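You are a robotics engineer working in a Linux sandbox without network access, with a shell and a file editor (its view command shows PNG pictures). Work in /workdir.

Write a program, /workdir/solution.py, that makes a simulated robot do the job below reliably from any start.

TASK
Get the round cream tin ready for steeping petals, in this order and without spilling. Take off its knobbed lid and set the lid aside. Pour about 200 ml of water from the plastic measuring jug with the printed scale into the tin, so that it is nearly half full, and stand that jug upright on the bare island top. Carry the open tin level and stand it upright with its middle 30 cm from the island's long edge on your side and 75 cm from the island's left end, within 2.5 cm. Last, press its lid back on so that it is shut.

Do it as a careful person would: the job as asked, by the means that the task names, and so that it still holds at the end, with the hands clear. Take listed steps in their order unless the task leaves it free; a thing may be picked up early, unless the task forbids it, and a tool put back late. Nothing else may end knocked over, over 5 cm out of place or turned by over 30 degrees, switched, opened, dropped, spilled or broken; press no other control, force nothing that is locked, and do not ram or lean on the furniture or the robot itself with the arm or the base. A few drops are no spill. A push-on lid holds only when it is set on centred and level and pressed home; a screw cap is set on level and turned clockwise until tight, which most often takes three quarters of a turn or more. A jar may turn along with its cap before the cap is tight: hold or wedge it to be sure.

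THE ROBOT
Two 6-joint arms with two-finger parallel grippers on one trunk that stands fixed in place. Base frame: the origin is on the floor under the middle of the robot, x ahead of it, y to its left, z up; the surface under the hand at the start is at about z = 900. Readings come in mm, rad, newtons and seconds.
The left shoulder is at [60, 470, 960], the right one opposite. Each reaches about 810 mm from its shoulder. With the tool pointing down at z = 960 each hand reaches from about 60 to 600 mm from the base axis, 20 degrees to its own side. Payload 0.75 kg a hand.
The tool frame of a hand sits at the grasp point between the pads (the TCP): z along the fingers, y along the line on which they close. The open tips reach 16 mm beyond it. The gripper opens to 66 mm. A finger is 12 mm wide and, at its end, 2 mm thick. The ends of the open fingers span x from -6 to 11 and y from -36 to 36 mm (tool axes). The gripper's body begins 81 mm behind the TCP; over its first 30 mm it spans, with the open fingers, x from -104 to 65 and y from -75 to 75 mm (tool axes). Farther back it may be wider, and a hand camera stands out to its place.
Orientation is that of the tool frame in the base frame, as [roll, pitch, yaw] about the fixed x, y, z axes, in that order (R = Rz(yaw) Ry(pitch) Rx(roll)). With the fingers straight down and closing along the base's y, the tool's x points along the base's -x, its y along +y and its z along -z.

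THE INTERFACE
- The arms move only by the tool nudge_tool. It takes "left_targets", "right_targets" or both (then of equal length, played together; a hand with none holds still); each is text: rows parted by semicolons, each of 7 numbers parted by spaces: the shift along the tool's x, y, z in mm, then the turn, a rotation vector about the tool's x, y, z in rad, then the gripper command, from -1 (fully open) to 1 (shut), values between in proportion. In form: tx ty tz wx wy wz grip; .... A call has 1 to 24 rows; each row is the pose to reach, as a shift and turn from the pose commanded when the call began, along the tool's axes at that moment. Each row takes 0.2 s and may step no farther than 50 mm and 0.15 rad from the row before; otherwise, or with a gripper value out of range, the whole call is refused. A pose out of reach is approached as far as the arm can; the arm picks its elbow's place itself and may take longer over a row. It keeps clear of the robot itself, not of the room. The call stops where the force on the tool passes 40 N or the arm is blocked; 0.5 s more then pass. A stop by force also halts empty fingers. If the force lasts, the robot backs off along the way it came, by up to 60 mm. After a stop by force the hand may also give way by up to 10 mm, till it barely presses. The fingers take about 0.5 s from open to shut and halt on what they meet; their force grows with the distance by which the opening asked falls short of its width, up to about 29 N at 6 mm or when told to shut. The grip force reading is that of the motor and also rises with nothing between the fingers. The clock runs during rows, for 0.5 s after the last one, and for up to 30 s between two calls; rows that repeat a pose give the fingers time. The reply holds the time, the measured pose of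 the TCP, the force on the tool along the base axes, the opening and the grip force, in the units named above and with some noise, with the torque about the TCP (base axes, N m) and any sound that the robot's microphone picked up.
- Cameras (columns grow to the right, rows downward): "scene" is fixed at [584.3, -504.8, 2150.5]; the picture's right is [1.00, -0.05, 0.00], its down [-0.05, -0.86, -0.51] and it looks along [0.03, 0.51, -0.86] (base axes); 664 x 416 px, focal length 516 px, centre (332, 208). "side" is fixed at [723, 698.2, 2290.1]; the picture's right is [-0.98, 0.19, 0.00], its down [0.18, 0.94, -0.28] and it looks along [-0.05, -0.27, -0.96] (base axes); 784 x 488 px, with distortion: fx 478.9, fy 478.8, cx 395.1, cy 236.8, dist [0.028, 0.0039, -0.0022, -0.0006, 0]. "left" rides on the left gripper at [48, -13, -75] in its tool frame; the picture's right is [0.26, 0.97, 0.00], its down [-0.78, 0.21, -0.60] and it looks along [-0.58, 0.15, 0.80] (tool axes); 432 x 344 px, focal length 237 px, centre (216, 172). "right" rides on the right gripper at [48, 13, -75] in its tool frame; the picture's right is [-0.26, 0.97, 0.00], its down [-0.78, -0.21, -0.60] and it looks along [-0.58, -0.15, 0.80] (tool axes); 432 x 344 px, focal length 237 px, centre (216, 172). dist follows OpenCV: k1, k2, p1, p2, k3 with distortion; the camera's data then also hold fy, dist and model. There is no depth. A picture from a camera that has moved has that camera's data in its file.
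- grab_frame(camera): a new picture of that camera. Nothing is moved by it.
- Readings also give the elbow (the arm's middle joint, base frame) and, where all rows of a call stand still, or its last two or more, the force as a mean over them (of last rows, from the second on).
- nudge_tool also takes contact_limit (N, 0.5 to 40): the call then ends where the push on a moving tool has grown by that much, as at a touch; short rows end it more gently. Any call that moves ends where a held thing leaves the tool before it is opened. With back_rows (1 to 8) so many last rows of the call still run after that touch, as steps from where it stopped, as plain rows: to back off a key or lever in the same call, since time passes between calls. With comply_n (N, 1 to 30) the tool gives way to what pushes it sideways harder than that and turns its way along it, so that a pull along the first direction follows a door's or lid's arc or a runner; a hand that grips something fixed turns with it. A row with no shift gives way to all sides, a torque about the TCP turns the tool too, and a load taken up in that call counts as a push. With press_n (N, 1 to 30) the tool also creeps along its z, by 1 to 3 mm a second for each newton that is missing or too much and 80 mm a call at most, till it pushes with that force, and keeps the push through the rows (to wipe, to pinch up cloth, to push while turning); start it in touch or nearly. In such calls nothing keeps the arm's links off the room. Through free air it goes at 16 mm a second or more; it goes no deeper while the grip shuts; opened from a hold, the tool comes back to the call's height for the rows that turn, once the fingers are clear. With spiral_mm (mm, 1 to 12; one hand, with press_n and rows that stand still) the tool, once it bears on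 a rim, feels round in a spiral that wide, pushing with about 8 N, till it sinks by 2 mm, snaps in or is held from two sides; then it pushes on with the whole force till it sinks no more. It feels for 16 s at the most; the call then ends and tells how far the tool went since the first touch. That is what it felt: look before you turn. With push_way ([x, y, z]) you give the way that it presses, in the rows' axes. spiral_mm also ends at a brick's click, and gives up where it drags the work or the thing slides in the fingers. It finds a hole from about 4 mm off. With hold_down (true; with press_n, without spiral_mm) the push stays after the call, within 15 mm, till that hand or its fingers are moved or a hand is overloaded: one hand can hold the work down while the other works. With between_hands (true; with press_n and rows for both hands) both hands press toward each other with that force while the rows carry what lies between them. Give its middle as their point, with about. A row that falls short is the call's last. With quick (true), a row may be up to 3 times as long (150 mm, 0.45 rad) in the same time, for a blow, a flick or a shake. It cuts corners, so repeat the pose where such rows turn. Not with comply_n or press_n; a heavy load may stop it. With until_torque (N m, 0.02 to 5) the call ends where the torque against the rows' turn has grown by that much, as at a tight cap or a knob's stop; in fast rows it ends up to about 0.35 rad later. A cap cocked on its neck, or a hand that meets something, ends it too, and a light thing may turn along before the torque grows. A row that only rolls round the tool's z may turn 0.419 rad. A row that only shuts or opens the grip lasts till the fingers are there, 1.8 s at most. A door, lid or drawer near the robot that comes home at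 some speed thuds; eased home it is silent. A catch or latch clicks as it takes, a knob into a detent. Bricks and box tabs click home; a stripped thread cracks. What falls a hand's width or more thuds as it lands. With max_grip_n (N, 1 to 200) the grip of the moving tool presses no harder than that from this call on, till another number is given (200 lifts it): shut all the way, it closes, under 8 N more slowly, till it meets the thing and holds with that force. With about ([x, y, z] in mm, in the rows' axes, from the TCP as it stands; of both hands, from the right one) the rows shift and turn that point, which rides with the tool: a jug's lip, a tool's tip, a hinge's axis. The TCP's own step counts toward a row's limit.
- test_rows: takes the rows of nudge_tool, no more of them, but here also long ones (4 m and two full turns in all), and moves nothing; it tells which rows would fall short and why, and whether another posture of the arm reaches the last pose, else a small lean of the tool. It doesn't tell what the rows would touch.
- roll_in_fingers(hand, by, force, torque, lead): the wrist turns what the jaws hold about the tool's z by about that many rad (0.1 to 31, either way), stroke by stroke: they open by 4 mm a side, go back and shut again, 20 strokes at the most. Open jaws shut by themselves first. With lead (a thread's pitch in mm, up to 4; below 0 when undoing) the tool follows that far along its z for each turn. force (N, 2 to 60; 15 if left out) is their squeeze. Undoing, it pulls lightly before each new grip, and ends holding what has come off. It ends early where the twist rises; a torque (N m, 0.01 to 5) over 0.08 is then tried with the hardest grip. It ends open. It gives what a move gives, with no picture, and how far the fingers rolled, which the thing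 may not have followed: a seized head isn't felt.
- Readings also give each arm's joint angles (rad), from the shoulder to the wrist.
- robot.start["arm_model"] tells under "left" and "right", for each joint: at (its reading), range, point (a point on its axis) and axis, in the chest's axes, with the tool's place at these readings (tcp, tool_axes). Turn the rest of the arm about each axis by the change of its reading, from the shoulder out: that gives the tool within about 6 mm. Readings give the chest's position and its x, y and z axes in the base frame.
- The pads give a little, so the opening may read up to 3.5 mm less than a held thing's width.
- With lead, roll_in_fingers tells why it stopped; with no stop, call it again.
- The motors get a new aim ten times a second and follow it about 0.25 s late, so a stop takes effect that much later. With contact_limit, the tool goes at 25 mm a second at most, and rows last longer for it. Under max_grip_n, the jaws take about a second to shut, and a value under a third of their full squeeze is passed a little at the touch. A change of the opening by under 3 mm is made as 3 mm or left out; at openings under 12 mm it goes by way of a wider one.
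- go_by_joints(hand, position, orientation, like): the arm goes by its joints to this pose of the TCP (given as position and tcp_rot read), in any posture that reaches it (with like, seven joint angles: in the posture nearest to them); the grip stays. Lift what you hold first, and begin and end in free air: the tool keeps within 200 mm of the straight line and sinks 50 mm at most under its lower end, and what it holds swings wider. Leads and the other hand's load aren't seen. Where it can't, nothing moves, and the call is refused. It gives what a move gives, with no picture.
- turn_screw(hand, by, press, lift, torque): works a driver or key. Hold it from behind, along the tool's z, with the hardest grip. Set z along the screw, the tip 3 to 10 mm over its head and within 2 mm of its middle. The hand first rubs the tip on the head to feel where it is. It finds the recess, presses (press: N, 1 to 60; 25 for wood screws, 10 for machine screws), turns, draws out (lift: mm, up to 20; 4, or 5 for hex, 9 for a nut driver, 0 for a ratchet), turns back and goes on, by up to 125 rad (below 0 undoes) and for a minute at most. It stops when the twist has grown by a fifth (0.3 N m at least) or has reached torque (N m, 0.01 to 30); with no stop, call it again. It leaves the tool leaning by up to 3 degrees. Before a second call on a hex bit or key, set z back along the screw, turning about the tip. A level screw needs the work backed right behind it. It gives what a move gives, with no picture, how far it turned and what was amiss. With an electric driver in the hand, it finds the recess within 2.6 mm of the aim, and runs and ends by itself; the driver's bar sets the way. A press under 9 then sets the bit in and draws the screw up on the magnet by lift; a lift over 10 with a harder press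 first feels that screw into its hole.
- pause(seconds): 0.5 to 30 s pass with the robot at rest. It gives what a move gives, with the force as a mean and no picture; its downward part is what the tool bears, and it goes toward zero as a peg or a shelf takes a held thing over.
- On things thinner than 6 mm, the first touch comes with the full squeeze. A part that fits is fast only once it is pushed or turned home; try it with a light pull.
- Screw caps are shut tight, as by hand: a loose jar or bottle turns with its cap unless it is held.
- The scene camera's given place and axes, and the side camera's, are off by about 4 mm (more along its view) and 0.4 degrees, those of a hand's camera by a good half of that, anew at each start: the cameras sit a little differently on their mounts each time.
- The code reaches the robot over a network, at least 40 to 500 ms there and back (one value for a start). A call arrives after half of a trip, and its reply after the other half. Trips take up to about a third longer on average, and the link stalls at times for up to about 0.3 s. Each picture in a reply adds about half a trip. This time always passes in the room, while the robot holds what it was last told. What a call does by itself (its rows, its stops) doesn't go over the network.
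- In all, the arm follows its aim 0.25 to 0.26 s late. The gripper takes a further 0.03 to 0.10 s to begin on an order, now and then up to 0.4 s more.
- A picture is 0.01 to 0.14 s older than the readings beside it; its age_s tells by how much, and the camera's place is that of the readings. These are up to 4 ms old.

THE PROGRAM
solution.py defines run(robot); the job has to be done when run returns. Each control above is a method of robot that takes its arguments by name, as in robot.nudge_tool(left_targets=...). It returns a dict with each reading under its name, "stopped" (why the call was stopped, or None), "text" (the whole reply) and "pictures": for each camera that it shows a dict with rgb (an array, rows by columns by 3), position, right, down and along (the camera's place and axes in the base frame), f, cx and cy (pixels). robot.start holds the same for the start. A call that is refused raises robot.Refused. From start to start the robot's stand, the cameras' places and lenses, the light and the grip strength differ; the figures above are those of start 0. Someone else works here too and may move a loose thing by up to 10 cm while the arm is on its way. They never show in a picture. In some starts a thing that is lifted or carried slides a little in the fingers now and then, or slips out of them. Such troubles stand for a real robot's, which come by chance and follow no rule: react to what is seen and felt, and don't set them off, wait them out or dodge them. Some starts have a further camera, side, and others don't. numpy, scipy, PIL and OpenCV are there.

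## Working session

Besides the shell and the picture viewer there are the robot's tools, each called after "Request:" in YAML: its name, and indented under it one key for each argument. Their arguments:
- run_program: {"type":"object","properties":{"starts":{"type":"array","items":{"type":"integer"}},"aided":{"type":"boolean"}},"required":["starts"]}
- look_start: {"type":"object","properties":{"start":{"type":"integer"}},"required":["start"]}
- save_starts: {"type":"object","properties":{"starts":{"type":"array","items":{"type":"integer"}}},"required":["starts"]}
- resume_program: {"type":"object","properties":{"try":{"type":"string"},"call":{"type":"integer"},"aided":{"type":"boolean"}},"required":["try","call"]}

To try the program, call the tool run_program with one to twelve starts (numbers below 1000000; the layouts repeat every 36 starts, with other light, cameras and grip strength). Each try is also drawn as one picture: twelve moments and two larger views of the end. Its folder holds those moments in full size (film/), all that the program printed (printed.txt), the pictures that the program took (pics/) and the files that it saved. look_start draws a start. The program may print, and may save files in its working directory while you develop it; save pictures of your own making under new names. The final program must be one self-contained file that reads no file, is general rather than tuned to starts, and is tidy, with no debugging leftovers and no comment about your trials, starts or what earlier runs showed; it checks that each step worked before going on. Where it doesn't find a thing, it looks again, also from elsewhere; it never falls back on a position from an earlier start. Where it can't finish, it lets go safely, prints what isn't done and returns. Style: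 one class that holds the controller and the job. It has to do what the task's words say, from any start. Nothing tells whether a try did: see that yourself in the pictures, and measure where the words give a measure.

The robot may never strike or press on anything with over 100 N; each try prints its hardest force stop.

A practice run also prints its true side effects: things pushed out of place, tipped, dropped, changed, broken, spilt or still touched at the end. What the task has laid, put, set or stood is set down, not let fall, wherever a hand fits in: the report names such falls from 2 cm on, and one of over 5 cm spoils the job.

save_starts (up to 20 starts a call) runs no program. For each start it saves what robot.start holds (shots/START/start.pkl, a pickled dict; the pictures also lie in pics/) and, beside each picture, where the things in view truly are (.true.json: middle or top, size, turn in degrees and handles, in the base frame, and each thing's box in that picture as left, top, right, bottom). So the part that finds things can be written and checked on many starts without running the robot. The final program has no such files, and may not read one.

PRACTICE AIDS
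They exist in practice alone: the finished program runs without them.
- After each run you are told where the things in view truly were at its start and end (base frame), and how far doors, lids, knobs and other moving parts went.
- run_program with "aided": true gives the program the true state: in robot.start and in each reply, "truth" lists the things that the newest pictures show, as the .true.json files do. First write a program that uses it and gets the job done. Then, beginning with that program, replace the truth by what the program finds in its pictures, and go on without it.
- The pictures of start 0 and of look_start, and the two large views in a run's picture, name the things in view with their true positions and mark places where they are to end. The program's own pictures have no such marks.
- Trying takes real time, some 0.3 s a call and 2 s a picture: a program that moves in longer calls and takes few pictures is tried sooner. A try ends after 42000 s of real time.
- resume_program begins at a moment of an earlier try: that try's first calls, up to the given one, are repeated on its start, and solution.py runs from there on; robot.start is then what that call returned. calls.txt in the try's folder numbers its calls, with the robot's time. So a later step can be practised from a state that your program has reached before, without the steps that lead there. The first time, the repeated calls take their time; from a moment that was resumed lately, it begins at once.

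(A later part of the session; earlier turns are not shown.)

```bash
cd /workdir && cat src/b_est.py
```

```text
class TinJob:
    """Controls both arms, keeps the estimate of the room and does the job."""

    def __init__(self, robot):
        self.robot = robot
        start = robot.start
        chest = pose(start["chest position"], Rotation.from_matrix(np.transpose(start["chest axes"])).as_matrix())
        self.arms = {hand: arm_chain(start["arm_model"][hand], chest) for hand in HANDS}
        self.take_readings(start)
        self.fixed = [camera for camera in ("side", "scene") if camera in start["pictures"]]

        names = [*HANDS, *(hand + " play" for hand in HANDS), *SHAPES,
                 *(camera + " camera" for camera in start["pictures"])]
        self.slot = {name: slice(6 * i, 6 * i + 6) for i, name in enumerate(names)}
        self.x = np.zeros(6 * len(names))
        self.P = np.zeros((len(self.x), len(self.x)))
        self.mount = {}
        for hand in HANDS:
            self.doubt(hand, np.array([1, 1.2, 1.5, 2, 2, 2]) * DEG)
            self.doubt(hand + " play", PLAY)
        for camera, picture in start["pictures"].items():
            given = self.given_pose(picture)
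            if camera in HANDS:
                given = inverse(forward(self.arms[camera], self.q[camera])[0]) @ given
                self.put(camera + " camera", camera, given, [1.5] * 3 + [0.25 * DEG] * 3)
            else:
                self.put(camera + " camera", None, given, [4] * 3 + [0.4 * DEG] * 3)
        self.open_view = {hand: self.view_of(hand, start["pictures"][hand]) for hand in HANDS}

        self.home, self.aim = dict(self.q), dict(self.q)
        self.lag = {hand: LAG.copy() for hand in HANDS}
        self.grip = dict.fromkeys(HANDS, -1.0)
        self.held = dict.fromkeys(HANDS)
        self.held_width = {}
        self.refuge = {}  # where each thing can be stood in case of trouble
        self.tops = []  # maps of the bare island top
        self.lid_sound = None
        self.jug_fill = None

    # ------------------------------------------------------------ estimate

    def take_readings(self, reply):
        self.reply = reply
        self.q = {hand: np.array(reply[hand + "_joint angles"])[self.arms[hand].real] for hand in HANDS}

    @staticmethod
    def given_pose(picture):
        axes = np.transpose([picture["right"], picture["down"], picture["along"]])
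        return pose(picture["position"], Rotation.from_matrix(axes).as_matrix())

    def doubt(self, name, spread):
        self.P[self.slot[name], self.slot[name]] += np.diag(np.square(spread))

    def put(self, name, parent, T, spread):
        """Start a new estimate: a pose in the frame of a parent, or of the base."""
        slot = self.slot[name]
        self.mount[name] = (parent, T)
        self.x[slot] = self.P[slot] = self.P[:, slot] = 0
        self.doubt(name, spread)

    def stand(self, name, T, spread, swing=0.0):
        """Note that a thing stands on the island top at about this pose."""
        self.put(name, None, upright(T[:3, 3], heading(T[:3, 0])), [spread, spread, 0, 0, 0, swing])

    def joint_error(self, hand):
        return self.x[self.slot[hand]] + self.x[self.slot[hand + " play"]]

    def frame(self, name):
        """A pose in the base frame, and its twist for a change of each unknown."""
        slot = self.slot[name]
        if name in HANDS:
            T, points, axes = forward(self.arms[name], self.q[name] + self.joint_error(name))
            twists = np.zeros((6, len(self.x)))
            twists[:, slot] = twists[:, self.slot[name + " play"]] = np.hstack([np.cross(points, axes), axes]).T
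            return T, twists
        parent, base = self.mount[name]
        outer, twists = self.frame(parent) if parent else (np.eye(4), np.zeros((6, len(self.x))))
        change, R = self.x[slot], outer[:3, :3]
        T = outer @ pose(base[:3, 3] + change[:3], turn(change[3:]) @ base[:3, :3])
        twists[:, slot] = np.block([[R, skew(T[:3, 3]) @ R], [0 * R, R]])
        return T, twists

    def where(self, name):
        return self.frame(name)[0]

    def place(self, name):
        return self.frame(name)[0][:3, 3]

    def snapshot(self):
        return self.x.copy(), self.P.copy(), dict(self.mount)

    def restore(self, snapshot):
        self.x, self.P, self.mount = (part.copy() for part in snapshot)

    # -------------------------------------------------------------- seeing

    def picture(self, camera):
        return self.view_of(camera, self.robot.grab_frame(camera=camera)["pictures"][camera])

    def view_of(self, camera, picture):
        """A picture with its lens data and a mask of what the robot leaves free."""
        view = Record(camera=camera + " camera", rgb=np.asarray(picture["rgb"], np.float32),
                      focus=np.array([picture["f"], picture.get("fy", picture["f"])]),
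                      centre=np.array([picture["cx"], picture["cy"]]) - 0.5,
                      dist=picture.get("dist", [0] * 5))
        if camera in HANDS:
            tool = self.given_pose(picture) @ inverse(self.mount[view.camera][1])
            q = solve(self.arms[camera], tool, self.q[camera])
            self.q[camera] = self.q[camera] if q is None else q
        view.free = np.zeros(view.rgb.shape[:2], np.float32)
        view.free[3:-3, 3:-3] = 1
        back = inverse(self.where(view.camera))
        for hand in HANDS:
            for body in self.robot_bodies(hand, camera != hand):
                line = outline(view, apply(back, body))
                if len(line):
                    cv2.fillConvexPoly(view.free, np.clip(project(view, line), -3e4, 3e4).astype(np.int32), 0)
        return view

    def robot_bodies(self, hand, whole):
        """Convex bodies round a hand's fingers and, if asked, the rest of its arm."""
        T, joints, _ = forward(self.arms[hand], self.q[hand] + self.joint_error(hand))
        finger = FINGER + [0, self.reply[hand + "_width"] / 2, 0]
        bodies = [apply(T, finger), apply(T, finger * [1, -1, 1])]
        if whole:
            corners = box(*[(-30, 30)] * 3)
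            links = [joints[1], joints[2], joints[4], apply(T, [0, 0, -130])]
            bodies += [apply(T, GRIPPER)] + [np.vstack([a + corners, b + corners]) for a, b in zip(links, links[1:])]
        return bodies

    def model_edges(self, view, names, plain=False):
        """Points on the visible edges of some things; plain leaves out the jug's handle."""
        camera = self.where(view.camera)
        lines = []
        for owner, name in enumerate(names):
            T = inverse(camera) @ self.where(name)
            shape = SHAPES[name]
            for k, body in enumerate(shape.bodies[:1] if plain and name == "jug" else shape.bodies):
                lines.append(Record(line=outline(view, apply(T, body)), owner=owner, rim=False, T=T,
                                    front=name == "lid" and k == 1, top=body[:, 2].max() if shape.rims and not k else np.inf))
            lines += [Record(line=apply(T, rim), owner=owner, rim=True, T=T, front=False, top=np.inf)
                      for rim in shape.rims]
            if name == "island":
                lines += [Record(line=apply(T, np.outer(np.arange(10, reach, 20), way)), owner=owner, rim=False, T=T,
                                 front=True, top=np.inf) for way, reach in (([1, 0, 0], 450), ([0, -1, 0], 1100))]
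        lines = [item for item in lines if len(item.line)]
        found = []
        for item in lines:
            scale = view.focus[0] / max(np.linalg.norm(item.line.mean(0)), 60)
            points, normals = spaced(view, item.line, max(2.0, 4 * scale))
            pixels = project(view, points)
            keep = apply(inverse(item.T), points)[:, 2] < item.top - 4
            for other in lines:
                hides = not other.rim and names[other.owner] != "island" and (not item.rim or other.owner != item.owner)
                if other is not item and hides and not item.front:
                    keep &= depth_inside(view, other.line, pixels) < -0.5
            found.append(np.c_[points, pixels, normals, np.tile([item.owner, item.rim], (len(points), 1))][keep])
        table = np.vstack(found + [np.zeros((1, 9))])
        whole = len(table)
        table = table[sample(view.free, table[None, :, 3:5])[0] > 0.99]
        return Record(local=table[:, :3], points=apply(camera, table[:, :3]), pixels=table[:, 3:5],
                      normals=table[:, 5:7], owner=table[:, 7].astype(int), rim=table[:, 8] > 0,
                      grain=np.maximum(1, view.focus[0] / table[:, 2] / 1.3), camera=camera, shown=len(table) / whole)

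    def pixel_slopes(self, view, name, points):
        """How the pixels of a thing's points change with the unknowns."""
        camera, twists = self.frame(view.camera)
        twists = self.frame(name)[1] - twists
        local = apply(inverse(camera), points)
        slope = np.stack([project(view, local + 0.1 * axis) - project(view, local) for axis in camera[:3, :3]], -1) / 0.1
        return np.concatenate([slope, np.cross(points[:, None], slope)], -1) @ twists

    def refine(self, view, names, prior, plain=False):
        """Fit the things to the picture from the present guess; tell how well they fit."""
        for blur in (3.0, 2.0, 1.3, 0.9, 0.7):
            edges = self.model_edges(view, names, plain)
            if len(edges.points) < 20:
                return 0.0
            offsets, strength = edge_peaks(view, edges, 2 + 2 * np.ceil(blur))
            J = np.zeros((len(offsets), len(self.x)))
            for owner, name in enumerate(names):
                mine = edges.owner == owner
                slopes = self.pixel_slopes(view, name, edges.points[mine])
                J[mine] = np.einsum("ni,nik->nk", edges.normals[mine] / edges.grain[mine, None], slopes)
            step = np.zeros(len(self.x))
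            for _ in range(3):
                pull = strength * np.exp(-0.5 * ((offsets - (J @ step)[:, None]) / blur) ** 2)
                total = pull.sum(1) + 1e-9
                weight = total / (total + 0.3) / max(1, blur) ** 2
                information = J.T @ (J * weight[:, None])
                gain = np.linalg.solve(np.eye(len(step)) + self.P @ information, self.P)
                wish = J.T @ (weight * (pull * offsets).sum(1) / total)
                step = prior - self.x + gain @ (wish - information @ (prior - self.x))
            self.x = self.x + step
        self.P = (gain + gain.T) / 2
        return pull.max(1).mean()

    def guesses(self, view, names, field, plain=False):
        """The best of the shifts that the estimate's doubt allows: its score and unknowns."""
        edges = self.model_edges(view, names, plain)
        if len(edges.points) < 20 or edges.shown < 0.3:
            return 0.0, self.x
        middle = edges.points.mean(0)
        slope = self.pixel_slopes(view, names[0], middle[None])[0]
        spread = slope @ self.P @ slope.T + 0.3 * np.eye(2)
        gain = self.P @ slope.T @ np.linalg.inv(spread)
        twists = (self.frame(names[0])[1] - self.frame(view.camera)[1]) @ gain
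        sizes, axes = np.linalg.eigh(spread)
        counts = np.minimum(2.5 * np.sqrt(sizes) // field.step, 25).astype(int)
        grid = np.array(list(itertools.product(*(range(-n, n + 1) for n in counts)))) * field.step @ axes.T
        shifts = grid @ (twists[:3] - skew(middle) @ twists[3:]).T @ edges.camera[:3, :3]
        scores = self.agreement(edges, sample(field.image, project(view, edges.local + shifts[:, None])))
        return scores.max() * np.sqrt(edges.shown), self.x + gain @ grid[scores.argmax()]

    @staticmethod
    def agreement(edges, directions):
        nx, ny = edges.normals.T
        return (directions * np.c_[nx * nx - ny * ny, 2 * nx * ny]).sum(-1).mean(-1)

    def field_for(self, view, point):
        blur = max(1.0, 2.0 * view.focus[0] / np.linalg.norm(point - self.place(view.camera)))
        return Record(image=edge_field(view, blur), step=1.3 * blur)

    def fit(self, view, names):
        """Fit things near where they are thought to be."""
        prior = self.x.copy()
        self.x = self.guesses(view, names, self.field_for(view, self.place(names[0])))[1]
        return self.refine(view, names, prior)

    def search(self, view, names, low, high):
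        """Fit a standing thing anywhere in a rectangle of the island top."""
        lead, before = names[0], self.snapshot()
        field = self.field_for(view, np.r_[(low + high) / 2, TABLE])
        tiles = []
        for centre in itertools.product(*(np.arange(a + 35, b + 35, 70) for a, b in zip(low, high))):
            self.restore(before)
            self.stand(lead, upright(centre), 16)
            score, self.x = self.guesses(view, names, field, plain=True)
            tiles.append((score, self.snapshot()))
        prior = before[0].copy()
        prior[self.slot[lead]] = 0
        results, tried = [(0.0, before)], []
        for score, snapshot in sorted(tiles, key=lambda tile: -tile[0])[:12]:
            self.restore(snapshot)
            spot = self.place(lead)
            if score <= 0.1 or len(tried) == 4 or any(np.linalg.norm(spot - other) < 35 for other in tried):
                continue
            tried.append(spot)
            self.stand(lead, upright(spot), 40)
            quality = self.refine(view, names, prior, plain=True)
            crowded = lead == "lid" and min(np.linalg.norm(self.place(lead) - self.place(other))
                                            for other in ("tin", "jug")) < 85
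            if not crowded and self.model_edges(view, names, plain=True).shown > 0.55:
                results.append((quality, self.snapshot()))
        quality, snapshot = max(results, key=lambda result: result[0])
        self.restore(snapshot)
        if lead == "jug" and quality:
            self.P = before[1].copy()
            self.stand(lead, upright(self.place(lead), self.handle_scan(view)), 40, 15 * DEG)
            quality = self.refine(view, names, prior)
        return quality

    def handle_scan(self, view):
        """The jug's turn at which handle and spout agree best with the picture."""
        self.stand("jug", upright(self.place("jug")), 0)
        scores, yaws = [], np.arange(0, 360, 4) * DEG
        for yaw in yaws:
            self.x[self.slot["jug"]][5] = yaw
            edges = self.model_edges(view, ["jug"])
            offsets, strength = edge_peaks(view, edges, 4)
            scores.append(np.sum((strength * np.exp(-0.5 * offsets ** 2)).max(1) - 0.35))
        return yaws[np.argmax(scores)]
```

```bash
cd /workdir && cat src/c_move.py
```

```text
    def group(self, name):
        """The names of a thing and of what is joined to it, the carrier first."""
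        return ["tin", "lid"] if name in ("tin", "lid") and self.mount["lid"][0] == "tin" else [name]

    def fits(self, view, name, least=GOOD_FIT):
        """Take in a picture if it shows a thing about where it is thought to be."""
        before = self.snapshot()
        quality = self.fit(view, self.group(name))
        change = self.x - before[0]
        if quality > least and change @ np.linalg.solve(before[1] + 1e-9 * np.eye(len(change)), change) < 40:
            return True
        self.restore(before)
        return False

    def spots(self, view, name, low, high):
        """Take in a picture if it shows a standing thing within a rectangle."""
        before = self.snapshot()
        if self.search(view, self.group(name), low, high) > GOOD_FIT:
            return True
        self.restore(before)
        return False

    def sees(self, view, name):
        """As fits, but the thing may have been moved a little on the island top."""
        near = self.place(name)[:2]
        return self.fits(view, name, SURE_FIT) or self.spots(view, name, near - 140, near + 140)

    def find(self, hand, name):
        """Look for a standing thing with the fixed cameras, then from over the island."""
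        if any(self.spots(self.picture(camera), name, *WORK_AREA) for camera in self.fixed):
            return
        for y in self.arms[hand].points[1, 1] * np.array([0.4, -0.1, 0.9, -0.5]):
            middle = np.array([450, y, TABLE])
            if self.look(hand, middle + ring(130, 0), elevations=(70, 55), distances=(430,)):
                views = (self.picture(camera) for camera in (hand, *self.fixed))
                if any(self.spots(view, name, *WORK_AREA) for view in views):
                    return
        raise RuntimeError(f"the {name} was not found")

    def study(self, hand, name, sides=(0,), elevation=55, distance=250):
        """Look at a standing thing from some sides, which also calibrates the arm; give the last picture."""
        sides, misses = list(sides), 0
        while misses < 5:
            side, planned = sides[0] + 12 * misses * (-1) ** misses, self.place(name)
            points = np.vstack([apply(self.where(part), body)[::5] for part in self.group(name)
                                for body in SHAPES[part].bodies])
            if not self.look(hand, points, side + np.array([0, -15, 15, -side]), (elevation, 38), (distance, distance + 70)):
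                break
            view = self.picture(hand)
            if not self.sees(view, name):
                self.find(hand, name)
            elif np.linalg.norm(self.place(name) - planned) < 25:
                sides.pop(0)
                if not sides:
                    return view
                continue
            misses += 1
        raise RuntimeError(f"the {name} could not be made out from near by")

    # -------------------------------------------------------------- moving

    def call(self, control, **arguments):
        """Work a control and take in its readings; the joints' play is forgotten as they turn."""
        before = self.q
        self.take_readings(getattr(self.robot, control)(**arguments))
        self.lid_sound = [self.lid_sound, *re.findall(r"\b(pop|snap)\b", self.reply["text"])][-1]
        for hand in HANDS:
            slot, kept = self.slot[hand + " play"], np.exp(-np.abs(self.q[hand] - before[hand]).max() / 0.3)
            self.x[slot] *= kept
            self.P[slot] *= kept
            self.P[:, slot] *= kept
            self.doubt(hand + " play", PLAY * np.sqrt(1 - kept * kept))

    def rest(self, hand):
        """Command the pose that the arm has, so that the command is known again."""
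        self.aim[hand] = self.q[hand]
        self.call("go_by_joints", hand=hand, position=self.reply[hand + "_position"],
                  orientation=self.reply[hand + "_tcp_rot"], like=self.reply[hand + "_joint angles"])

    def send(self, hand, aims, **options):
        """Command a series of joint angles as rows; tell whether all of them ran."""
        arm, steps = self.arms[hand], [self.aim[hand]]
        for aim in aims:
            distance, angle = gap(forward(arm, steps[-1])[0], forward(arm, aim)[0])
            steps += list(np.linspace(steps[-1], aim, 2 + int(max(distance / 45, angle / 0.135)))[1:])
        for first in range(1, len(steps), 24):
            batch, back = steps[first:first + 24], inverse(forward(arm, self.aim[hand])[0])
            rows = [back @ forward(arm, aim)[0] for aim in batch]
            text = "; ".join(" ".join(f"{v:.4f}" for v in (*T[:3, 3], *rotvec(T[:3, :3]), self.grip[hand])) for T in rows)
            self.call("nudge_tool", **{hand + "_targets": text}, **options)
            self.aim[hand] = batch[-1]
            if self.reply["stopped"] or "out of reach" in self.reply["text"]:
                self.rest(hand)
                return False
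        return True

    def load(self, hand, q):
        """The torques in N m that the gripper's weight and the held thing's put on the joints."""
        T, joints, axes = forward(self.arms[hand], q)
        levers = apply(T, [0, 0, -120]) - joints
        if self.held[hand]:
            levers += MASS[self.held[hand]] * (apply(T @ self.in_hand(hand), 40 * UP) - joints)
        return np.sum(np.cross(levers, -0.00981 * UP) * axes, 1)

    def follow(self, hand, path, hold=1, touching=False):
        """Run through true joint angles, leading each joint by the lag of its friction."""
        path = np.vstack([self.q[hand], np.array(path) - self.joint_error(hand)])
        lead, way = np.tile(self.aim[hand] - path[0], (len(path), 1)), np.full(6, -1)
        loads = [self.load(hand, q) for q in path]
        for k, joint in itertools.product(range(len(path)), range(6)):
            ahead = path[k:, joint] - path[k, joint]
            ahead = ahead[np.abs(ahead) > 0.15 * DEG]
            if len(ahead):
                way[joint] = ahead[0] > 0
                lead[k:, joint] = self.lag[hand][way[joint], joint] + SAG[way[joint], joint] * loads[k][joint]
        aims = np.where(way < 0, path[0], path) + lead
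        done = self.send(hand, [*aims, *[aims[-1]] * hold])
        if done and not touching:
            for joint in np.flatnonzero((way >= 0) & (np.ptp(path[-6:], axis=0) > 0.4 * DEG)):
                miss = path[-1, joint] - self.q[hand][joint]
                self.lag[hand][way[joint], joint] += 0.4 * np.clip(miss, -0.5 * DEG, 0.5 * DEG)
        return done

    def true_angles(self, hand):
        return self.q[hand] + self.joint_error(hand)

    def joint_path(self, hand, poses, q):
        """Joint angles along a series of tool poses, or None if one is out of reach."""
        path = []
        for T in poses:
            q = solve(self.arms[hand], T, q)
            if q is None:
                return None
            path.append(q)
        return path

    def trace(self, hand, poses, **options):
        path = self.joint_path(hand, poses, self.true_angles(hand))
        if path is None:
            raise RuntimeError(f"the {hand} hand can't reach {np.round(poses[-1][:3, 3])}")
        done = self.follow(hand, path, **options)
        if self.held[hand] and not self.holds(hand):
            raise RuntimeError(f"the {self.held[hand]} slipped out of the fingers")
        return done

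    def go(self, hand, target, pace=15.0, touching=False):
        """Move in a straight line, by at most pace mm a row."""
        for _ in range(4):
            here = self.where(hand)
            distance, angle = gap(here, target)
            count = 1 + int(1.5 * max(distance, 200 * angle) / pace)
            if self.trace(hand, [between(here, target, part) for part in eased(count)], touching=touching) or touching:
                return
        raise RuntimeError(f"the {hand} hand is blocked")

    def settle(self, hand, target, tolerance):
        for _ in range(3):
            if gap(self.where(hand), target)[0] > tolerance:
                self.go(hand, target, 6)

    def posture(self, hand, target):
        """Joint angles for a pose with the elbow up and the wrist bent, or None."""
        arm, seed = self.arms[hand], self.home[hand].copy()
        seed[[0, 3]] = heading(target[:3, 3] - arm.points[1]), 0
        axes = forward(arm, seed)[0][:3, :3].T @ target[:3, :3]
        seed[5] = (seed[5] + np.arctan2(axes[1, 0] - axes[0, 1], axes[0, 0] + axes[1, 1]) + np.pi) % (2 * np.pi) - np.pi
        q = solve(arm, target, np.clip(seed, *arm.range.T))
        fine = q is not None and q[4] > 0.3 and abs(q[3]) < 2.6 and np.abs(q[:, None] - arm.range).min() > 0.12
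        return q if fine else None

    def arm_balls(self, hand, q):
        """Balls (x, y, z, radius) that cover an arm, its hand and what that holds."""
        T, joints, _ = forward(self.arms[hand], q)
        forearm = np.c_[np.linspace(joints[2], joints[4], 5), np.full(5, 45)]
        balls = [np.c_[apply(T, HAND_BALLS[:, :3]), HAND_BALLS[:, 3]], forearm]
        if self.held[hand]:
            balls.append(self.thing_balls(self.held[hand], T @ self.in_hand(hand)))
        return np.vstack(balls)

    @staticmethod
    def thing_balls(name, T):
        return np.c_[apply(T, BALLS[name][:, :3]), BALLS[name][:, 3]]

    def obstacles(self, hand, but=()):
        other = HANDS[hand == "left"]
        things = [name for name in BALLS if name in self.mount and name not in (*but, *self.held.values())]
        return np.vstack([self.arm_balls(other, self.true_angles(other))]
                         + [self.thing_balls(name, self.where(name)) for name in things])

    def clearance(self, hand, q, obstacles):
        """The arm's least distance from obstacles and from the clutter on the island."""
        balls = self.arm_balls(hand, q)
        apart = np.linalg.norm(balls[:, None, :3] - obstacles[:, :3], axis=2) - balls[:, 3:] - obstacles[:, 3]
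        return min(apart.min(), (balls[:, 2] - balls[:, 3]).min() - TABLE - 60)

    def travel(self, hand, goal):
        """Swing the arm to these joint angles, over whatever is in the way."""
        arm, obstacles = self.arms[hand], self.obstacles(hand)
        for _ in range(3):
            start, routes = self.true_angles(hand), []
            wanted = min(25, *(self.clearance(hand, q, obstacles) - 3 for q in (start, goal)))
            for rise, back in ((0, 0), (60, 0), (120, 0), (80, 80), (180, 60), (100, 160)):
                stops = [start, goal]
                if rise:
                    ends = [forward(arm, q)[0] for q in stops]
                    vias = [solve(arm, pose(rise * UP - back * direction(q[0])) @ T, q) for T, q in zip(ends, stops)]
                    if any(via is None for via in vias):
                        continue
                    stops = [start, *vias, goal]
                lengths = np.r_[0, np.cumsum(np.abs(np.diff(stops, axis=0)) @ [500, 450, 350, 100, 150, 120] + 1)]
                along = eased(2 + int(lengths[-1] / 40)) * lengths[-1]
                path = np.transpose([np.interp(along, lengths, joint) for joint in np.transpose(stops)])
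                routes.append((min(self.clearance(hand, q, obstacles) for q in path), path))
                if routes[-1][0] >= wanted:
                    break
            if self.follow(hand, max(routes, key=lambda route: route[0])[1]):
                return
        raise RuntimeError(f"the {hand} arm is blocked")

    def park(self, hand):
        shoulder = self.arms[hand].points[1]
        azimuth = -np.sign(shoulder[1]) * 30 * DEG
        self.travel(hand, self.posture(hand, pose(shoulder + 300 * direction(azimuth) + 220 * UP, pointing(azimuth, 0.2))))

    def look(self, hand, points, sides=(0, -25, 25), elevations=(55,), distances=(250,), avoid=None):
        """Bring a hand's camera to see some points; sides are counted from the shoulder's."""
        middle = (points.min(0) + points.max(0)) / 2
        toward = heading(self.arms[hand].points[1] - middle)
        obstacles = self.obstacles(hand) if avoid is None else np.vstack([self.obstacles(hand), avoid])
        view, mount = self.open_view[hand], self.mount[hand + " camera"][1]
        options = []
        for rank, (distance, elevation, side) in enumerate(itertools.product(distances, elevations, sides)):
            ray = -direction(toward + side * DEG, elevation * DEG)
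            across = unit(np.cross(ray, UP))
            for spin in np.arange(0, 360, 20) * DEG:
                axes = np.c_[across, np.cross(ray, across), ray] @ turn(spin * UP) @ turn([-0.25, 0, 0])
                camera = pose(middle - distance * ray, axes)
                hidden = 1 - sample(view.free, project(view, apply(inverse(camera), points))[None]).mean()
                tool = camera @ inverse(mount)
                options.append((10 * hidden + 0.1 * rank + 0.3 * gap(tool, self.where(hand))[1], tool))
        found = []
        for cost, tool in sorted(options, key=lambda option: option[0])[:120]:
            if any(cost > least for least, _ in found):
                break
            q = self.posture(hand, tool)
            if q is not None and q[2] > 0.7 * BENT_ELBOW and self.clearance(hand, q, obstacles) > 20:
                found.append((cost + 4 * max(BENT_ELBOW - q[2], 0), q))
        if found:
            self.grip[hand] = -1.0
            self.travel(hand, min(found, key=lambda option: option[0])[1])
        return bool(found)

    # ------------------------------------------------------------- gripping

    def fingers(self, hand, opening):
        """Set the opening in mm, 0 to grip; tell the width that comes of it."""
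        self.grip[hand] = 1 - opening / 33
        self.send(hand, [self.aim[hand]] * 4)
        return self.reply[hand + "_width"]

    def in_hand(self, hand):
        return inverse(self.where(hand)) @ self.where(self.held[hand])

    def tool_for(self, hand, T):
        """The tool pose at which the held thing has this pose."""
        return T @ inverse(self.in_hand(hand))

    def pick(self, hand, name, grasp):
        """Grip a standing thing; where it is not as expected, draw back and look for it."""
        for _ in range(3):
            if self.approach(hand, name, grasp):
                width = self.fingers(hand, 0)
                if GRIPS[name].widths[0] < width < GRIPS[name].widths[1]:
                    self.held[hand], self.held_width[hand], self.refuge[name] = name, width, self.where(name)
                    self.put(name, hand, self.in_hand(hand), [3] * 3 + [3 * DEG] * 3)
                    return
                self.fingers(hand, GRIPS[name].opening)
            self.draw_back(hand)
            self.study(hand, name)
        raise RuntimeError(f"the {name} could not be gripped")

    def approach(self, hand, name, grasp):
        """Bring the fingers round a thing, with a fresh look at it before each part of the way."""
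        first, *stops = GRIPS[name].stops
        q = self.posture(hand, lifted(grasp() @ pose([0, 0, -first[0]]), first[1]))
        if q is None:
            raise RuntimeError(f"the {name} is out of the {hand} hand's reach")
        self.travel(hand, q)
        for back, up in stops:
            if not self.fits(self.picture(hand), name, FAIR_FIT if name == "jug" else GOOD_FIT):
                return False
            self.grip[hand] = 1 - GRIPS[name].opening / 33
            target = lifted(grasp() @ pose([0, 0, -back]), up)
            self.go(hand, target, 10)
            self.settle(hand, target, 3)
        return True

    def holds(self, hand):
        return self.reply[hand + "_width"] > 2

    def check_grip(self, hand, cameras):
        """See how the held thing lies in the fingers now; a changed width tells of a slide."""
        name, width = self.held[hand], self.reply[hand + "_width"]
        slide = 6 if abs(width - self.held_width[hand]) > 1 else 1
        self.held_width[hand] = width
        self.doubt(name, [slide] * 3 + [slide * DEG] * 3)
        for camera in cameras:
            view = self.picture(camera)
            if not self.fits(view, name):
                before = self.snapshot()
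                self.doubt(name, [6] * 3 + [6 * DEG] * 3)
                if not self.fits(view, name, SURE_FIT):
                    self.restore(before)

    def carry(self, hand, T, pace, cameras=(), touching=False):
        """Bring the held thing to a pose, and look at it there."""
        self.go(hand, self.tool_for(hand, T), pace, touching)
        if cameras:
            self.check_grip(hand, cameras)

    def release(self, hand):
        """Open the fingers, note where their thing has come to rest and draw the hand back."""
        name, self.held[hand] = self.held[hand], None
        T, spread = self.where(name), 5 if self.holds(hand) else 15
        if name == "lid" and np.linalg.norm((T[:3, 3] - self.place("tin"))[:2]) < 45:
            self.put("lid", "tin", lifted(LID_SEAT, 6), [spread, spread, 6, 6 * DEG, 6 * DEG, 0])
        else:
            self.stand(name, T, spread, spread * DEG * (name == "jug"))
        self.fingers(hand, GRIPS[name].opening)
        self.draw_back(hand)

    def draw_back(self, hand):
        """Take an empty hand back along its fingers as far as it can go, and up over the things."""
        here = self.where(hand)
        for distance in (55, 25, 0):
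            back = here @ pose([0, 0, -distance])
            above = lifted(back, max(TABLE + 170 - back[2, 3], 0))
            poses = [between(here, back, part) for part in eased(6)] + [between(back, above, part) for part in eased(5)]
            if self.joint_path(hand, poses, self.true_angles(hand)):
                break
        if not self.trace(hand, poses):
            self.go(hand, above)

    def set_down(self, hand, T):
        """Lower the held thing to a pose on something that bears it, and let go of it there."""
        self.carry(hand, lifted(T, 12), 10)
        for _ in range(3):
            self.carry(hand, lifted(T, -4), 5, touching=True)
            if not self.reply["stopped"] and self.place(self.held[hand])[2] < T[2, 3] + 8:
                break
        self.release(hand)

    def put_back(self, hand):
        """Right a held thing and stand it on its safe place."""
        name = self.held[hand]
        here, refuge = self.where(name), self.refuge[name]
        height = max(here[2, 3], refuge[2, 3]) + 15
        self.carry(hand, lifted(upright(here[:3, 3], heading(here[:3, 0])), height - TABLE), 12)
        self.carry(hand, lifted(refuge, height - refuge[2, 3]), 12, [*self.fixed, hand])
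        self.set_down(hand, refuge)

    def put_below(self, hand):
        here = self.where(self.held[hand])
        self.set_down(hand, upright(here[:3, 3], heading(here[:3, 0])))

    def let_go(self):
        """Empty the hands by the gentlest way that works, and take them out from among the things."""
        for hand in HANDS:
            for way in (self.put_back, self.put_below, self.release):
                if self.held[hand] and (self.holds(hand) or way == self.release):
                    self.attempt(way, hand)
            if self.place(hand)[2] < TABLE + 150:
                self.attempt(self.draw_back, hand)

    @staticmethod
    def attempt(action, *arguments):
        """Do something; tell whether it went without trouble."""
        try:
            action(*arguments)
        except Exception as trouble:
            print(f"trouble: {trouble}")
            return False
        return True
```

```bash
cd /workdir && cat src/d_job.py src/e_run.py
```

```text
    # ---------------------------------------------------------- the island

    def bare_map(self, view, reference=None):
        """A view from above, 4 mm a pixel: its points, which are seen, and which look like bare top."""
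        x, y = np.meshgrid(np.arange(0, 800, 4.0), np.arange(-500, 1600, 4.0), indexing="ij")
        points = np.dstack([x, y, np.full(x.shape, TABLE)])
        local = apply(inverse(self.where(view.camera)), points)
        pixels = project(view, local)
        seen = (sample(view.free, pixels) > 0.99) & (local[..., 2] > 50) & (np.linalg.norm(local, axis=2) < 750)
        colour = np.log(sample(cv2.GaussianBlur(view.rgb, None, 1.0), pixels) + 10)
        if reference is None:
            away = np.linalg.norm(points - self.place("tin"), axis=2)
            reference = np.median(colour[seen & (away > 80) & (away < 170)], 0)
        colour -= reference
        brightness = colour.mean(2)
        bare = seen & (np.abs(colour - brightness[..., None]).max(2) < 0.07) & (brightness > -0.6) & (brightness < 0.3)
        return Record(points=points, seen=seen, bare=bare, reference=reference)

    @staticmethod
    def border(top, within, azimuth):
        """The line across a direction at which bare top ends: its score and its distance."""
        along = ((top.points[within] @ direction(azimuth) + 2000) / 4).astype(int)
        count, bare = (np.convolve(np.bincount(along, w, 1100), np.ones(8)) for w in (None, top.bare[within]))
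        share = bare / (count + 80)
        scores = (share[:-8] - share[8:]) * np.sqrt(np.minimum(count[:-8], count[8:]))
        return scores.max(), 4 * (scores.argmax() + 1) - 2000.0

    def measure_island(self):
        """Follow the near edge from the tin to the left end, and note the bare top on the way."""
        spot, reference = self.place("tin") + [-60, 140, 0], None
        for _ in range(5):
            if not self.look("left", spot + ring(130, 0), (180, 150, -150, 0, 40, -40, 90, -90), (80,), (380,)):
                break
            view = self.picture("left")
            top = self.bare_map(view, reference)
            reference = top.reference
            self.tops.append(top)
            near = top.seen & (top.points[..., 0] < spot[0] + 60)
            (score, edge), yaw = max((self.border(top, near, a + np.pi), a) for a in np.arange(-15, 15, 0.5) * DEG)
            inward = top.points @ direction(yaw) + edge
            ending, end = self.border(top, top.seen & (inward > 10) & (inward < 230), yaw + np.pi / 2)
            if score > 8 and ending > 10:
                self.stand("island", upright(turn(yaw * UP) @ [-edge, end, 0], yaw), 8, 1.5 * DEG)
                if self.fits(view, "island"):
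                    for part in ([50, -30, 0], GOAL * [0, 1, 0]):
                        points = apply(self.where("island"), part + ring(90, 0))
                        if self.look("left", points, (0, 30, -30, 60, -60, 180), (80, 70), (300,)):
                            self.fits(self.picture("left"), "island")
                    for camera in self.fixed:
                        self.fits(self.picture(camera), "island")
                    return
            spot = spot + 300 * direction(yaw + np.pi / 2)
        raise RuntimeError("the island's near left corner was not found")

    def goal(self):
        return apply(self.where("island"), GOAL)

    def free_spot(self, near, shunned):
        """A bare place near a point, well away from some others."""
        points = self.tops[0].points
        bare = np.any([top.bare for top in self.tops], 0)
        room = 4 * cv2.distanceTransform(bare.astype(np.uint8), cv2.DIST_L2, 5)
        cost = np.linalg.norm(points - near, axis=2) + 20 * np.maximum(75 - room, 0)
        for point in shunned:
            cost += 10 * np.maximum(200 - np.linalg.norm(points - point, axis=2), 0)
        return points.reshape(-1, 3)[cost.argmin()]

    # -------------------------------------------------------------- the job

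    def lean_for(self, *points):
        """How far the left tool has to lean to reach all of these points."""
        farthest = max(np.linalg.norm((point - self.arms["left"].points[1])[:2]) for point in points)
        return np.interp(farthest, [540, 615, 680, 740], [25, 36, 48, 60]) * DEG

    def from_above(self, point, lean):
        """The left tool at a point, leaning away from the shoulder, or aside of that to keep the wrist bent."""
        for swing in np.arange(0, 61, 10) * DEG:
            T = pose(point, pointing(heading(point - self.arms["left"].points[1]) - swing, lean))
            q = self.posture("left", T)
            if q is not None and q[4] > 28 * DEG:
                break
        return T

    def turned_like_arm(self, point):
        """The upright pose at a point for the round thing in the left hand, turned to suit the arm."""
        fingers = inverse(self.in_hand("left"))[:3, 2]
        tool = self.from_above(np.r_[point[:2], TABLE + 40], np.arccos(-fingers[2]))
        return upright(point, heading(tool[:3, 2]) - heading(fingers))

    def pick_lid(self, lean):
        self.pick("left", "lid", lambda: self.from_above(apply(self.where("lid"), KNOB), lean) @ pose([0, 0, -5.5]))

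    def survey(self):
        """Find the things, calibrate the left arm on the tin and measure the island."""
        for hand in HANDS:
            self.rest(hand)
        self.put("lid", "tin", LID_SEAT, [0] * 6)
        self.find("left", "tin")
        self.find("right", "jug")
        self.study("left", "tin", (0, 45, -45), 50)
        self.measure_island()

    def take_off_lid(self):
        """Lift the lid by its knob and stand it on bare top, out of the way of the later steps."""
        self.pick_lid(self.lean_for(self.place("lid")))
        tin, height = self.place("tin"), TIN_HEIGHT + 27
        spot = self.free_spot(tin + [-30, 230, 0], [*np.linspace(tin, self.goal(), 5), self.place("jug")])
        self.carry("left", lifted(self.where("lid"), TABLE + height - self.place("lid")[2]), 6, ["left"])
        self.carry("left", lifted(self.turned_like_arm(tin + 120 * unit(spot - tin)), height), 15)
        self.stand("tin", self.where("tin"), 4)
        if self.lid_sound != "pop" and not any(self.fits(self.picture(camera), "tin") for camera in self.fixed):
            raise RuntimeError("the lid did not come off")
        self.refuge["lid"] = self.turned_like_arm(spot)
        self.carry("left", lifted(self.refuge["lid"], 30), 15, ["left"])
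        self.set_down("left", self.turned_like_arm(spot))
        self.study("left", "lid")

    def handle_grasp(self):
        """The right tool round the jug's handle, from the side that is nearer to the robot."""
        jug = self.where("jug")
        side = np.sign(apply(inverse(jug), [0, jug[1, 3], TABLE])[1])
        return jug @ pose([-95.5, 2 * side, 92], pointing(-side * 90 * DEG, 70 * DEG))

    def pouring_pose(self, azimuth, tipped):
        """The tipped jug with its spout toward the tin, as low as tin and island allow."""
        R, tin = turn(azimuth * UP) @ turn([0, tipped, 0]), self.place("tin")
        back = np.interp(tipped / DEG, [0, 25, 45, 60], [85, 60, 26, 16])
        T = pose(tin - back * direction(azimuth) - R @ SPOUT, R)
        skin = apply(T, JUG_SKIN) - tin
        floor = np.interp(np.linalg.norm(skin[:, :2], axis=1), [54, 66], [TIN_HEIGHT + 16, 28])
        return lifted(T, (floor - skin[:, 2]).max())

    def plan_pour(self):
        """The way for the spout to point that keeps wrist and elbow well bent, and the arm's path."""
        jug, grasp = lifted(self.where("jug"), 30), self.handle_grasp()
        grip, q, plans = inverse(self.where("jug")) @ grasp, self.posture("right", grasp), []
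        if q is None:
            raise RuntimeError("the jug's handle is out of reach")
        for swing in np.arange(0, 91, 7.5) * DEG:
            azimuth = heading(self.place("tin") - self.arms["right"].points[1]) + swing
            poses = [between(jug, self.pouring_pose(azimuth, 0), part) for part in np.arange(0, 1, 0.2)]
            poses += [self.pouring_pose(azimuth, tipped) for tipped in np.arange(0, 91, 15) * DEG]
            path = self.joint_path("right", [T @ grip for T in poses], q)
            if path:
                bend = min(np.min(path, 0)[[2, 4]] * [0.7, 1])
                plans.append((min(bend, 40 * DEG) - 0.1 * abs(azimuth - heading(jug[:3, 0])), bend, azimuth, path))
        _, bend, azimuth, path = max(plans, key=lambda plan: plan[0], default=(0, 0, None, None))
        return (azimuth, path) if bend > 17 * DEG else None

    def tip(self, azimuth, to, pace, hold=1):
        """Tip the jug about its spout, by at most pace degrees a row."""
        now, here = self.tipped(), self.where("right")
        parts = eased(1 + int(1.5 * abs(to - now) / DEG / pace))
        start = self.tool_for("right", self.pouring_pose(azimuth, now))
        poses = [between(here @ inverse(start), np.eye(4), min(1, 2 * part))
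                 @ self.tool_for("right", self.pouring_pose(azimuth, now + part * (to - now))) for part in parts]
        if not self.trace("right", poses, hold=hold):
            raise RuntimeError("the right arm was stopped while it tipped the jug")

    def tipped(self):
        R = self.where("jug")
        return np.arctan2(-R[2, 0], R[2, 2])

    def gauge_tin(self, view):
        """The ml in the tin, read from the edge of the water; 0 where there is too little to tell."""
        heights = np.arange(68, 8, -0.5)
        T = inverse(self.where(view.camera)) @ self.where("tin")
        level, step = water_line(wall_strip(view, T, lambda z: 0 * z + TIN_RADIUS - 0.6, 45 * DEG, heights), heights)
        return (level - TIN_FLOOR) * TIN_ML_PER_MM if step > 0.017 else 0.0

    def gauge_jug(self, sides):
        """The ml in the standing jug, read from the edge of its water; 0 where none shows."""
        view, heights = self.study("right", "jug", sides, 62, 290), np.arange(110, 10, -0.5)
        T = inverse(self.where(view.camera)) @ self.where("jug")
        level, step = water_line(wall_strip(view, T, jug_radius, 30 * DEG, heights), heights)
        return jug_holds(0, level + 1) if step > 0.022 else 0.0

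    def post_watch(self, azimuth, path):
        """Put the left camera where it sees into the tin and is out of the jug's way."""
        swept = np.vstack([self.arm_balls("right", q) for q in path]
                          + [self.thing_balls("jug", self.pouring_pose(azimuth, a * DEG)) for a in (0, 40, 80)])
        tin = apply(self.where("tin"), SHAPES["tin"].bodies[0][::4])
        lip = apply(self.pouring_pose(azimuth, 65 * DEG), SHAPES["jug"].rims[0][::4])
        side = (azimuth - heading(self.arms["left"].points[1] - self.place("tin"))) / DEG
        if not self.look("left", np.vstack([tin, lip]), side + np.array([60, 45, 30, -60, 15]), (50,), (260, 290), swept):
            raise RuntimeError("the left camera can't be brought to watch the tin")

    def watch(self, in_jug):
        """Make sure of the tin's place, and tell the ml in it: as seen, or else what the jug has lost."""
        view = self.picture("left")
        self.doubt("left play", 0.3 * PLAY)
        if not self.fits(view, "tin"):
            raise RuntimeError("the tin is no longer where it stood")
        seen, lost = self.gauge_tin(view), self.jug_fill - in_jug
        return seen if seen > lost - 70 else lost - 15

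    def pour(self):
        """Pour from the jug under the eye of the left camera, and stand the jug back."""
        self.study("right", "tin", (0,), 45, 300)
        in_jug = self.gauge_jug((60, -30, 20)) or self.gauge_jug((-10,))
        self.jug_fill = self.jug_fill or in_jug
        if not self.jug_fill:
            raise RuntimeError("no water shows in the jug")
        plan = self.plan_pour()
        if not plan:
            nearer = self.place("tin") + 90 * unit(self.arms["right"].points[1] - self.place("tin"))
            self.park("right")
            self.move_tin(self.free_spot(nearer, [self.place("lid"), self.place("jug")]))
            self.park("left")
            raise RuntimeError("the tin stood too far off for pouring")
        self.post_watch(*plan)
        if self.watch(in_jug) < ENOUGH_ML - 15:
            self.pick("right", "jug", self.handle_grasp)
            self.go("right", lifted(self.where("right"), 45), 8)
            self.doubt("jug", [4] * 3 + [5 * DEG] * 3)
            self.check_grip("right", self.fixed)
            self.pour_in(plan[0], in_jug)
            self.carry("right", lifted(self.refuge["jug"], 30), 12, self.fixed)
            self.set_down("right", self.refuge["jug"])
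            in_jug = self.gauge_jug((20,))
        self.park("right")
        if self.watch(in_jug) < ENOUGH_ML - 15:
            raise RuntimeError("there is too little water in the tin")

    def pour_in(self, azimuth, in_jug):
        """Tip the held jug over the tin by ever smaller portions, and right it again."""
        poured, onset = self.watch(in_jug), tip_that_leaves(in_jug)
        self.carry("right", self.pouring_pose(azimuth, 0), 12)
        for short, pace in ((20, 5), (6, 4)):
            self.tip(azimuth, max(onset - short * DEG, 0), pace)
            self.watch(in_jug)
            self.check_grip("right", [*self.fixed, "left"])
        left = in_jug
        while poured < ENOUGH_ML and self.tipped() < 90 * DEG:
            portion = min(70, 0.85 * (WANTED_ML - poured))
            self.tip(azimuth, max(tip_that_leaves(left - portion), self.tipped() + 0.5 * DEG), 2, hold=10)
            self.check_grip("right", [*self.fixed, "left"])
            left = jug_holds(self.tipped())
            poured = self.watch(min(left, in_jug))
        self.tip(azimuth, self.tipped() - 12 * DEG, 6, hold=4)
        self.tip(azimuth, 0, 6)

    def wall_grasp(self, lean):
        """The left tool astride the tin's wall, on the side away from the other arm."""
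        rim = self.place("tin") + TIN_HEIGHT * UP
        tool = self.from_above(rim + TIN_RADIUS * direction(heading(rim - self.arms["left"].points[1]) + np.pi / 2), lean)
        ahead = direction(heading(tool[:3, 2]))
        crossing = rim + (TIN_RADIUS - 0.5) * np.cross(UP, ahead) - 15 * np.sin(lean) * ahead
        return pose(crossing + 15 * tool[:3, 2], tool[:3, :3])

    def move_tin(self, point):
        """Carry the open tin by its wall, low and level, and stand it at a point."""
        self.pick("left", "tin", lambda: self.wall_grasp(self.lean_for(self.place("tin"), point)))
        cameras, start = [*self.fixed, "left"], self.place("tin")
        self.carry("left", lifted(self.where("tin"), 30), 6, cameras)
        for part in (0.5, 1):
            self.carry("left", lifted(self.turned_like_arm(start + part * (point - start)), 27), 12, cameras)
        self.set_down("left", self.turned_like_arm(point))

    def off_goal(self):
        return np.linalg.norm(self.place("tin") - self.goal())

    def carry_tin(self):
        """Move the tin till it is seen to stand on its place."""
        for tolerance in (9, 9, 12, 15):
            self.study("left", "tin")
            if self.off_goal() < tolerance:
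                return
            if "lid" in self.group("tin"):
                self.take_off_lid()
            self.move_tin(self.goal())
        raise RuntimeError("the tin does not come to stand on its place")

    def over_tin(self, height):
        return lifted(self.turned_like_arm(self.place("tin")), TIN_HEIGHT + height)

    def see_tin(self):
        """Make sure, from the side, that the tin still stands on its place."""
        if not any(self.sees(self.picture(camera), "tin") for camera in ("right", *self.fixed)) or self.off_goal() > 18:
            raise RuntimeError("the tin is no longer on its place")

    def lid_is_home(self):
        seat = inverse(self.where("tin") @ LID_SEAT) @ self.where("lid")
        return seat[2, 3] < 3.5 and tilt(seat) < 4 * DEG

    def shut_tin(self):
        """Bring the lid over the tin under the eye of the right camera, and press it home."""
        self.carry_tin()
        self.pick_lid(self.lean_for(self.place("tin"), self.place("lid")))
        self.carry("left", lifted(self.where("lid"), 30), 8, ["left"])
        tin, lid = self.place("tin"), self.place("lid")
        if lid[2] < TABLE + TIN_HEIGHT:
            away = (lid - tin) * [1, 1, 0]
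            beside = tin + away * min(1, 120 / np.linalg.norm(away))
            self.carry("left", lifted(self.turned_like_arm(beside), TIN_HEIGHT + 25), 15)
        self.carry("left", self.over_tin(25), 15)
        self.look("right", apply(self.where("tin"), lathe((50, 0), (50, 125))), (0, -15, 15, -30, 30), (30, 22), (300, 360, 420))
        for _ in range(3):
            for height in (20, 14):
                self.see_tin()
                self.check_grip("left", ["right", "left"])
                self.carry("left", self.over_tin(height), 6)
            if self.press_lid():
                break
            self.carry("left", lifted(self.where("lid"), 30), 6)
        else:
            raise RuntimeError("the lid does not go on")
        self.release("left")
        self.see_tin()
        if self.lid_sound != "snap" or not self.lid_is_home():
            raise RuntimeError("the lid is not home")

    def press_lid(self):
        """Hook the lid's near edge over the rim, which centres it, level it and press; tell whether it went on."""
        rim = self.over_tin(0)
        near = direction(heading(self.arms["left"].points[1] - self.place("tin")))
        for offset, lean, height in ((6, 7, 11), (6, 7, 1), (-4, 7, 0), (-3, 0, -7), (-2, 0, -17)):
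            T = pose(rim[:3, 3] + offset * near + height * UP, turn(lean * DEG * np.cross(UP, near)) @ rim[:3, :3])
            self.carry("left", T, 4, touching=height < 5)
        self.stand("tin", self.where("tin"), 5)
        for force in (15, 24):
            if self.lid_sound != "snap":
                way = unit(0.1 * near - UP) @ self.where("left")[:3, :3]
                self.call("nudge_tool", left_targets="; ".join(["0 0 0 0 0 0 1"] * 10), press_n=force, push_way=way.tolist())
                self.rest("left")
        if self.lid_sound == "snap":
            return True
        self.check_grip("left", ["right"])
        return self.lid_is_home()

    def work(self):
        """Do the steps in their order; after a trouble, let go and begin that step anew."""
        steps = [(self.survey, "find the things"), (self.take_off_lid, "take off the lid"),
                 (self.pour, "pour the water"), (self.carry_tin, "carry the tin to its place"),
                 (self.shut_tin, "shut the tin")]
        failures = 0
        while steps and failures < 4:
            if self.attempt(steps[0][0]):
                steps, failures = steps[1:], 0
            else:
                failures += 1
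                self.let_go()
        for hand in HANDS:
            self.attempt(self.park, hand)
        print("not done: " + ", ".join(what for _, what in steps) if steps else "done")


def run(robot):
    TinJob(robot).work()
```

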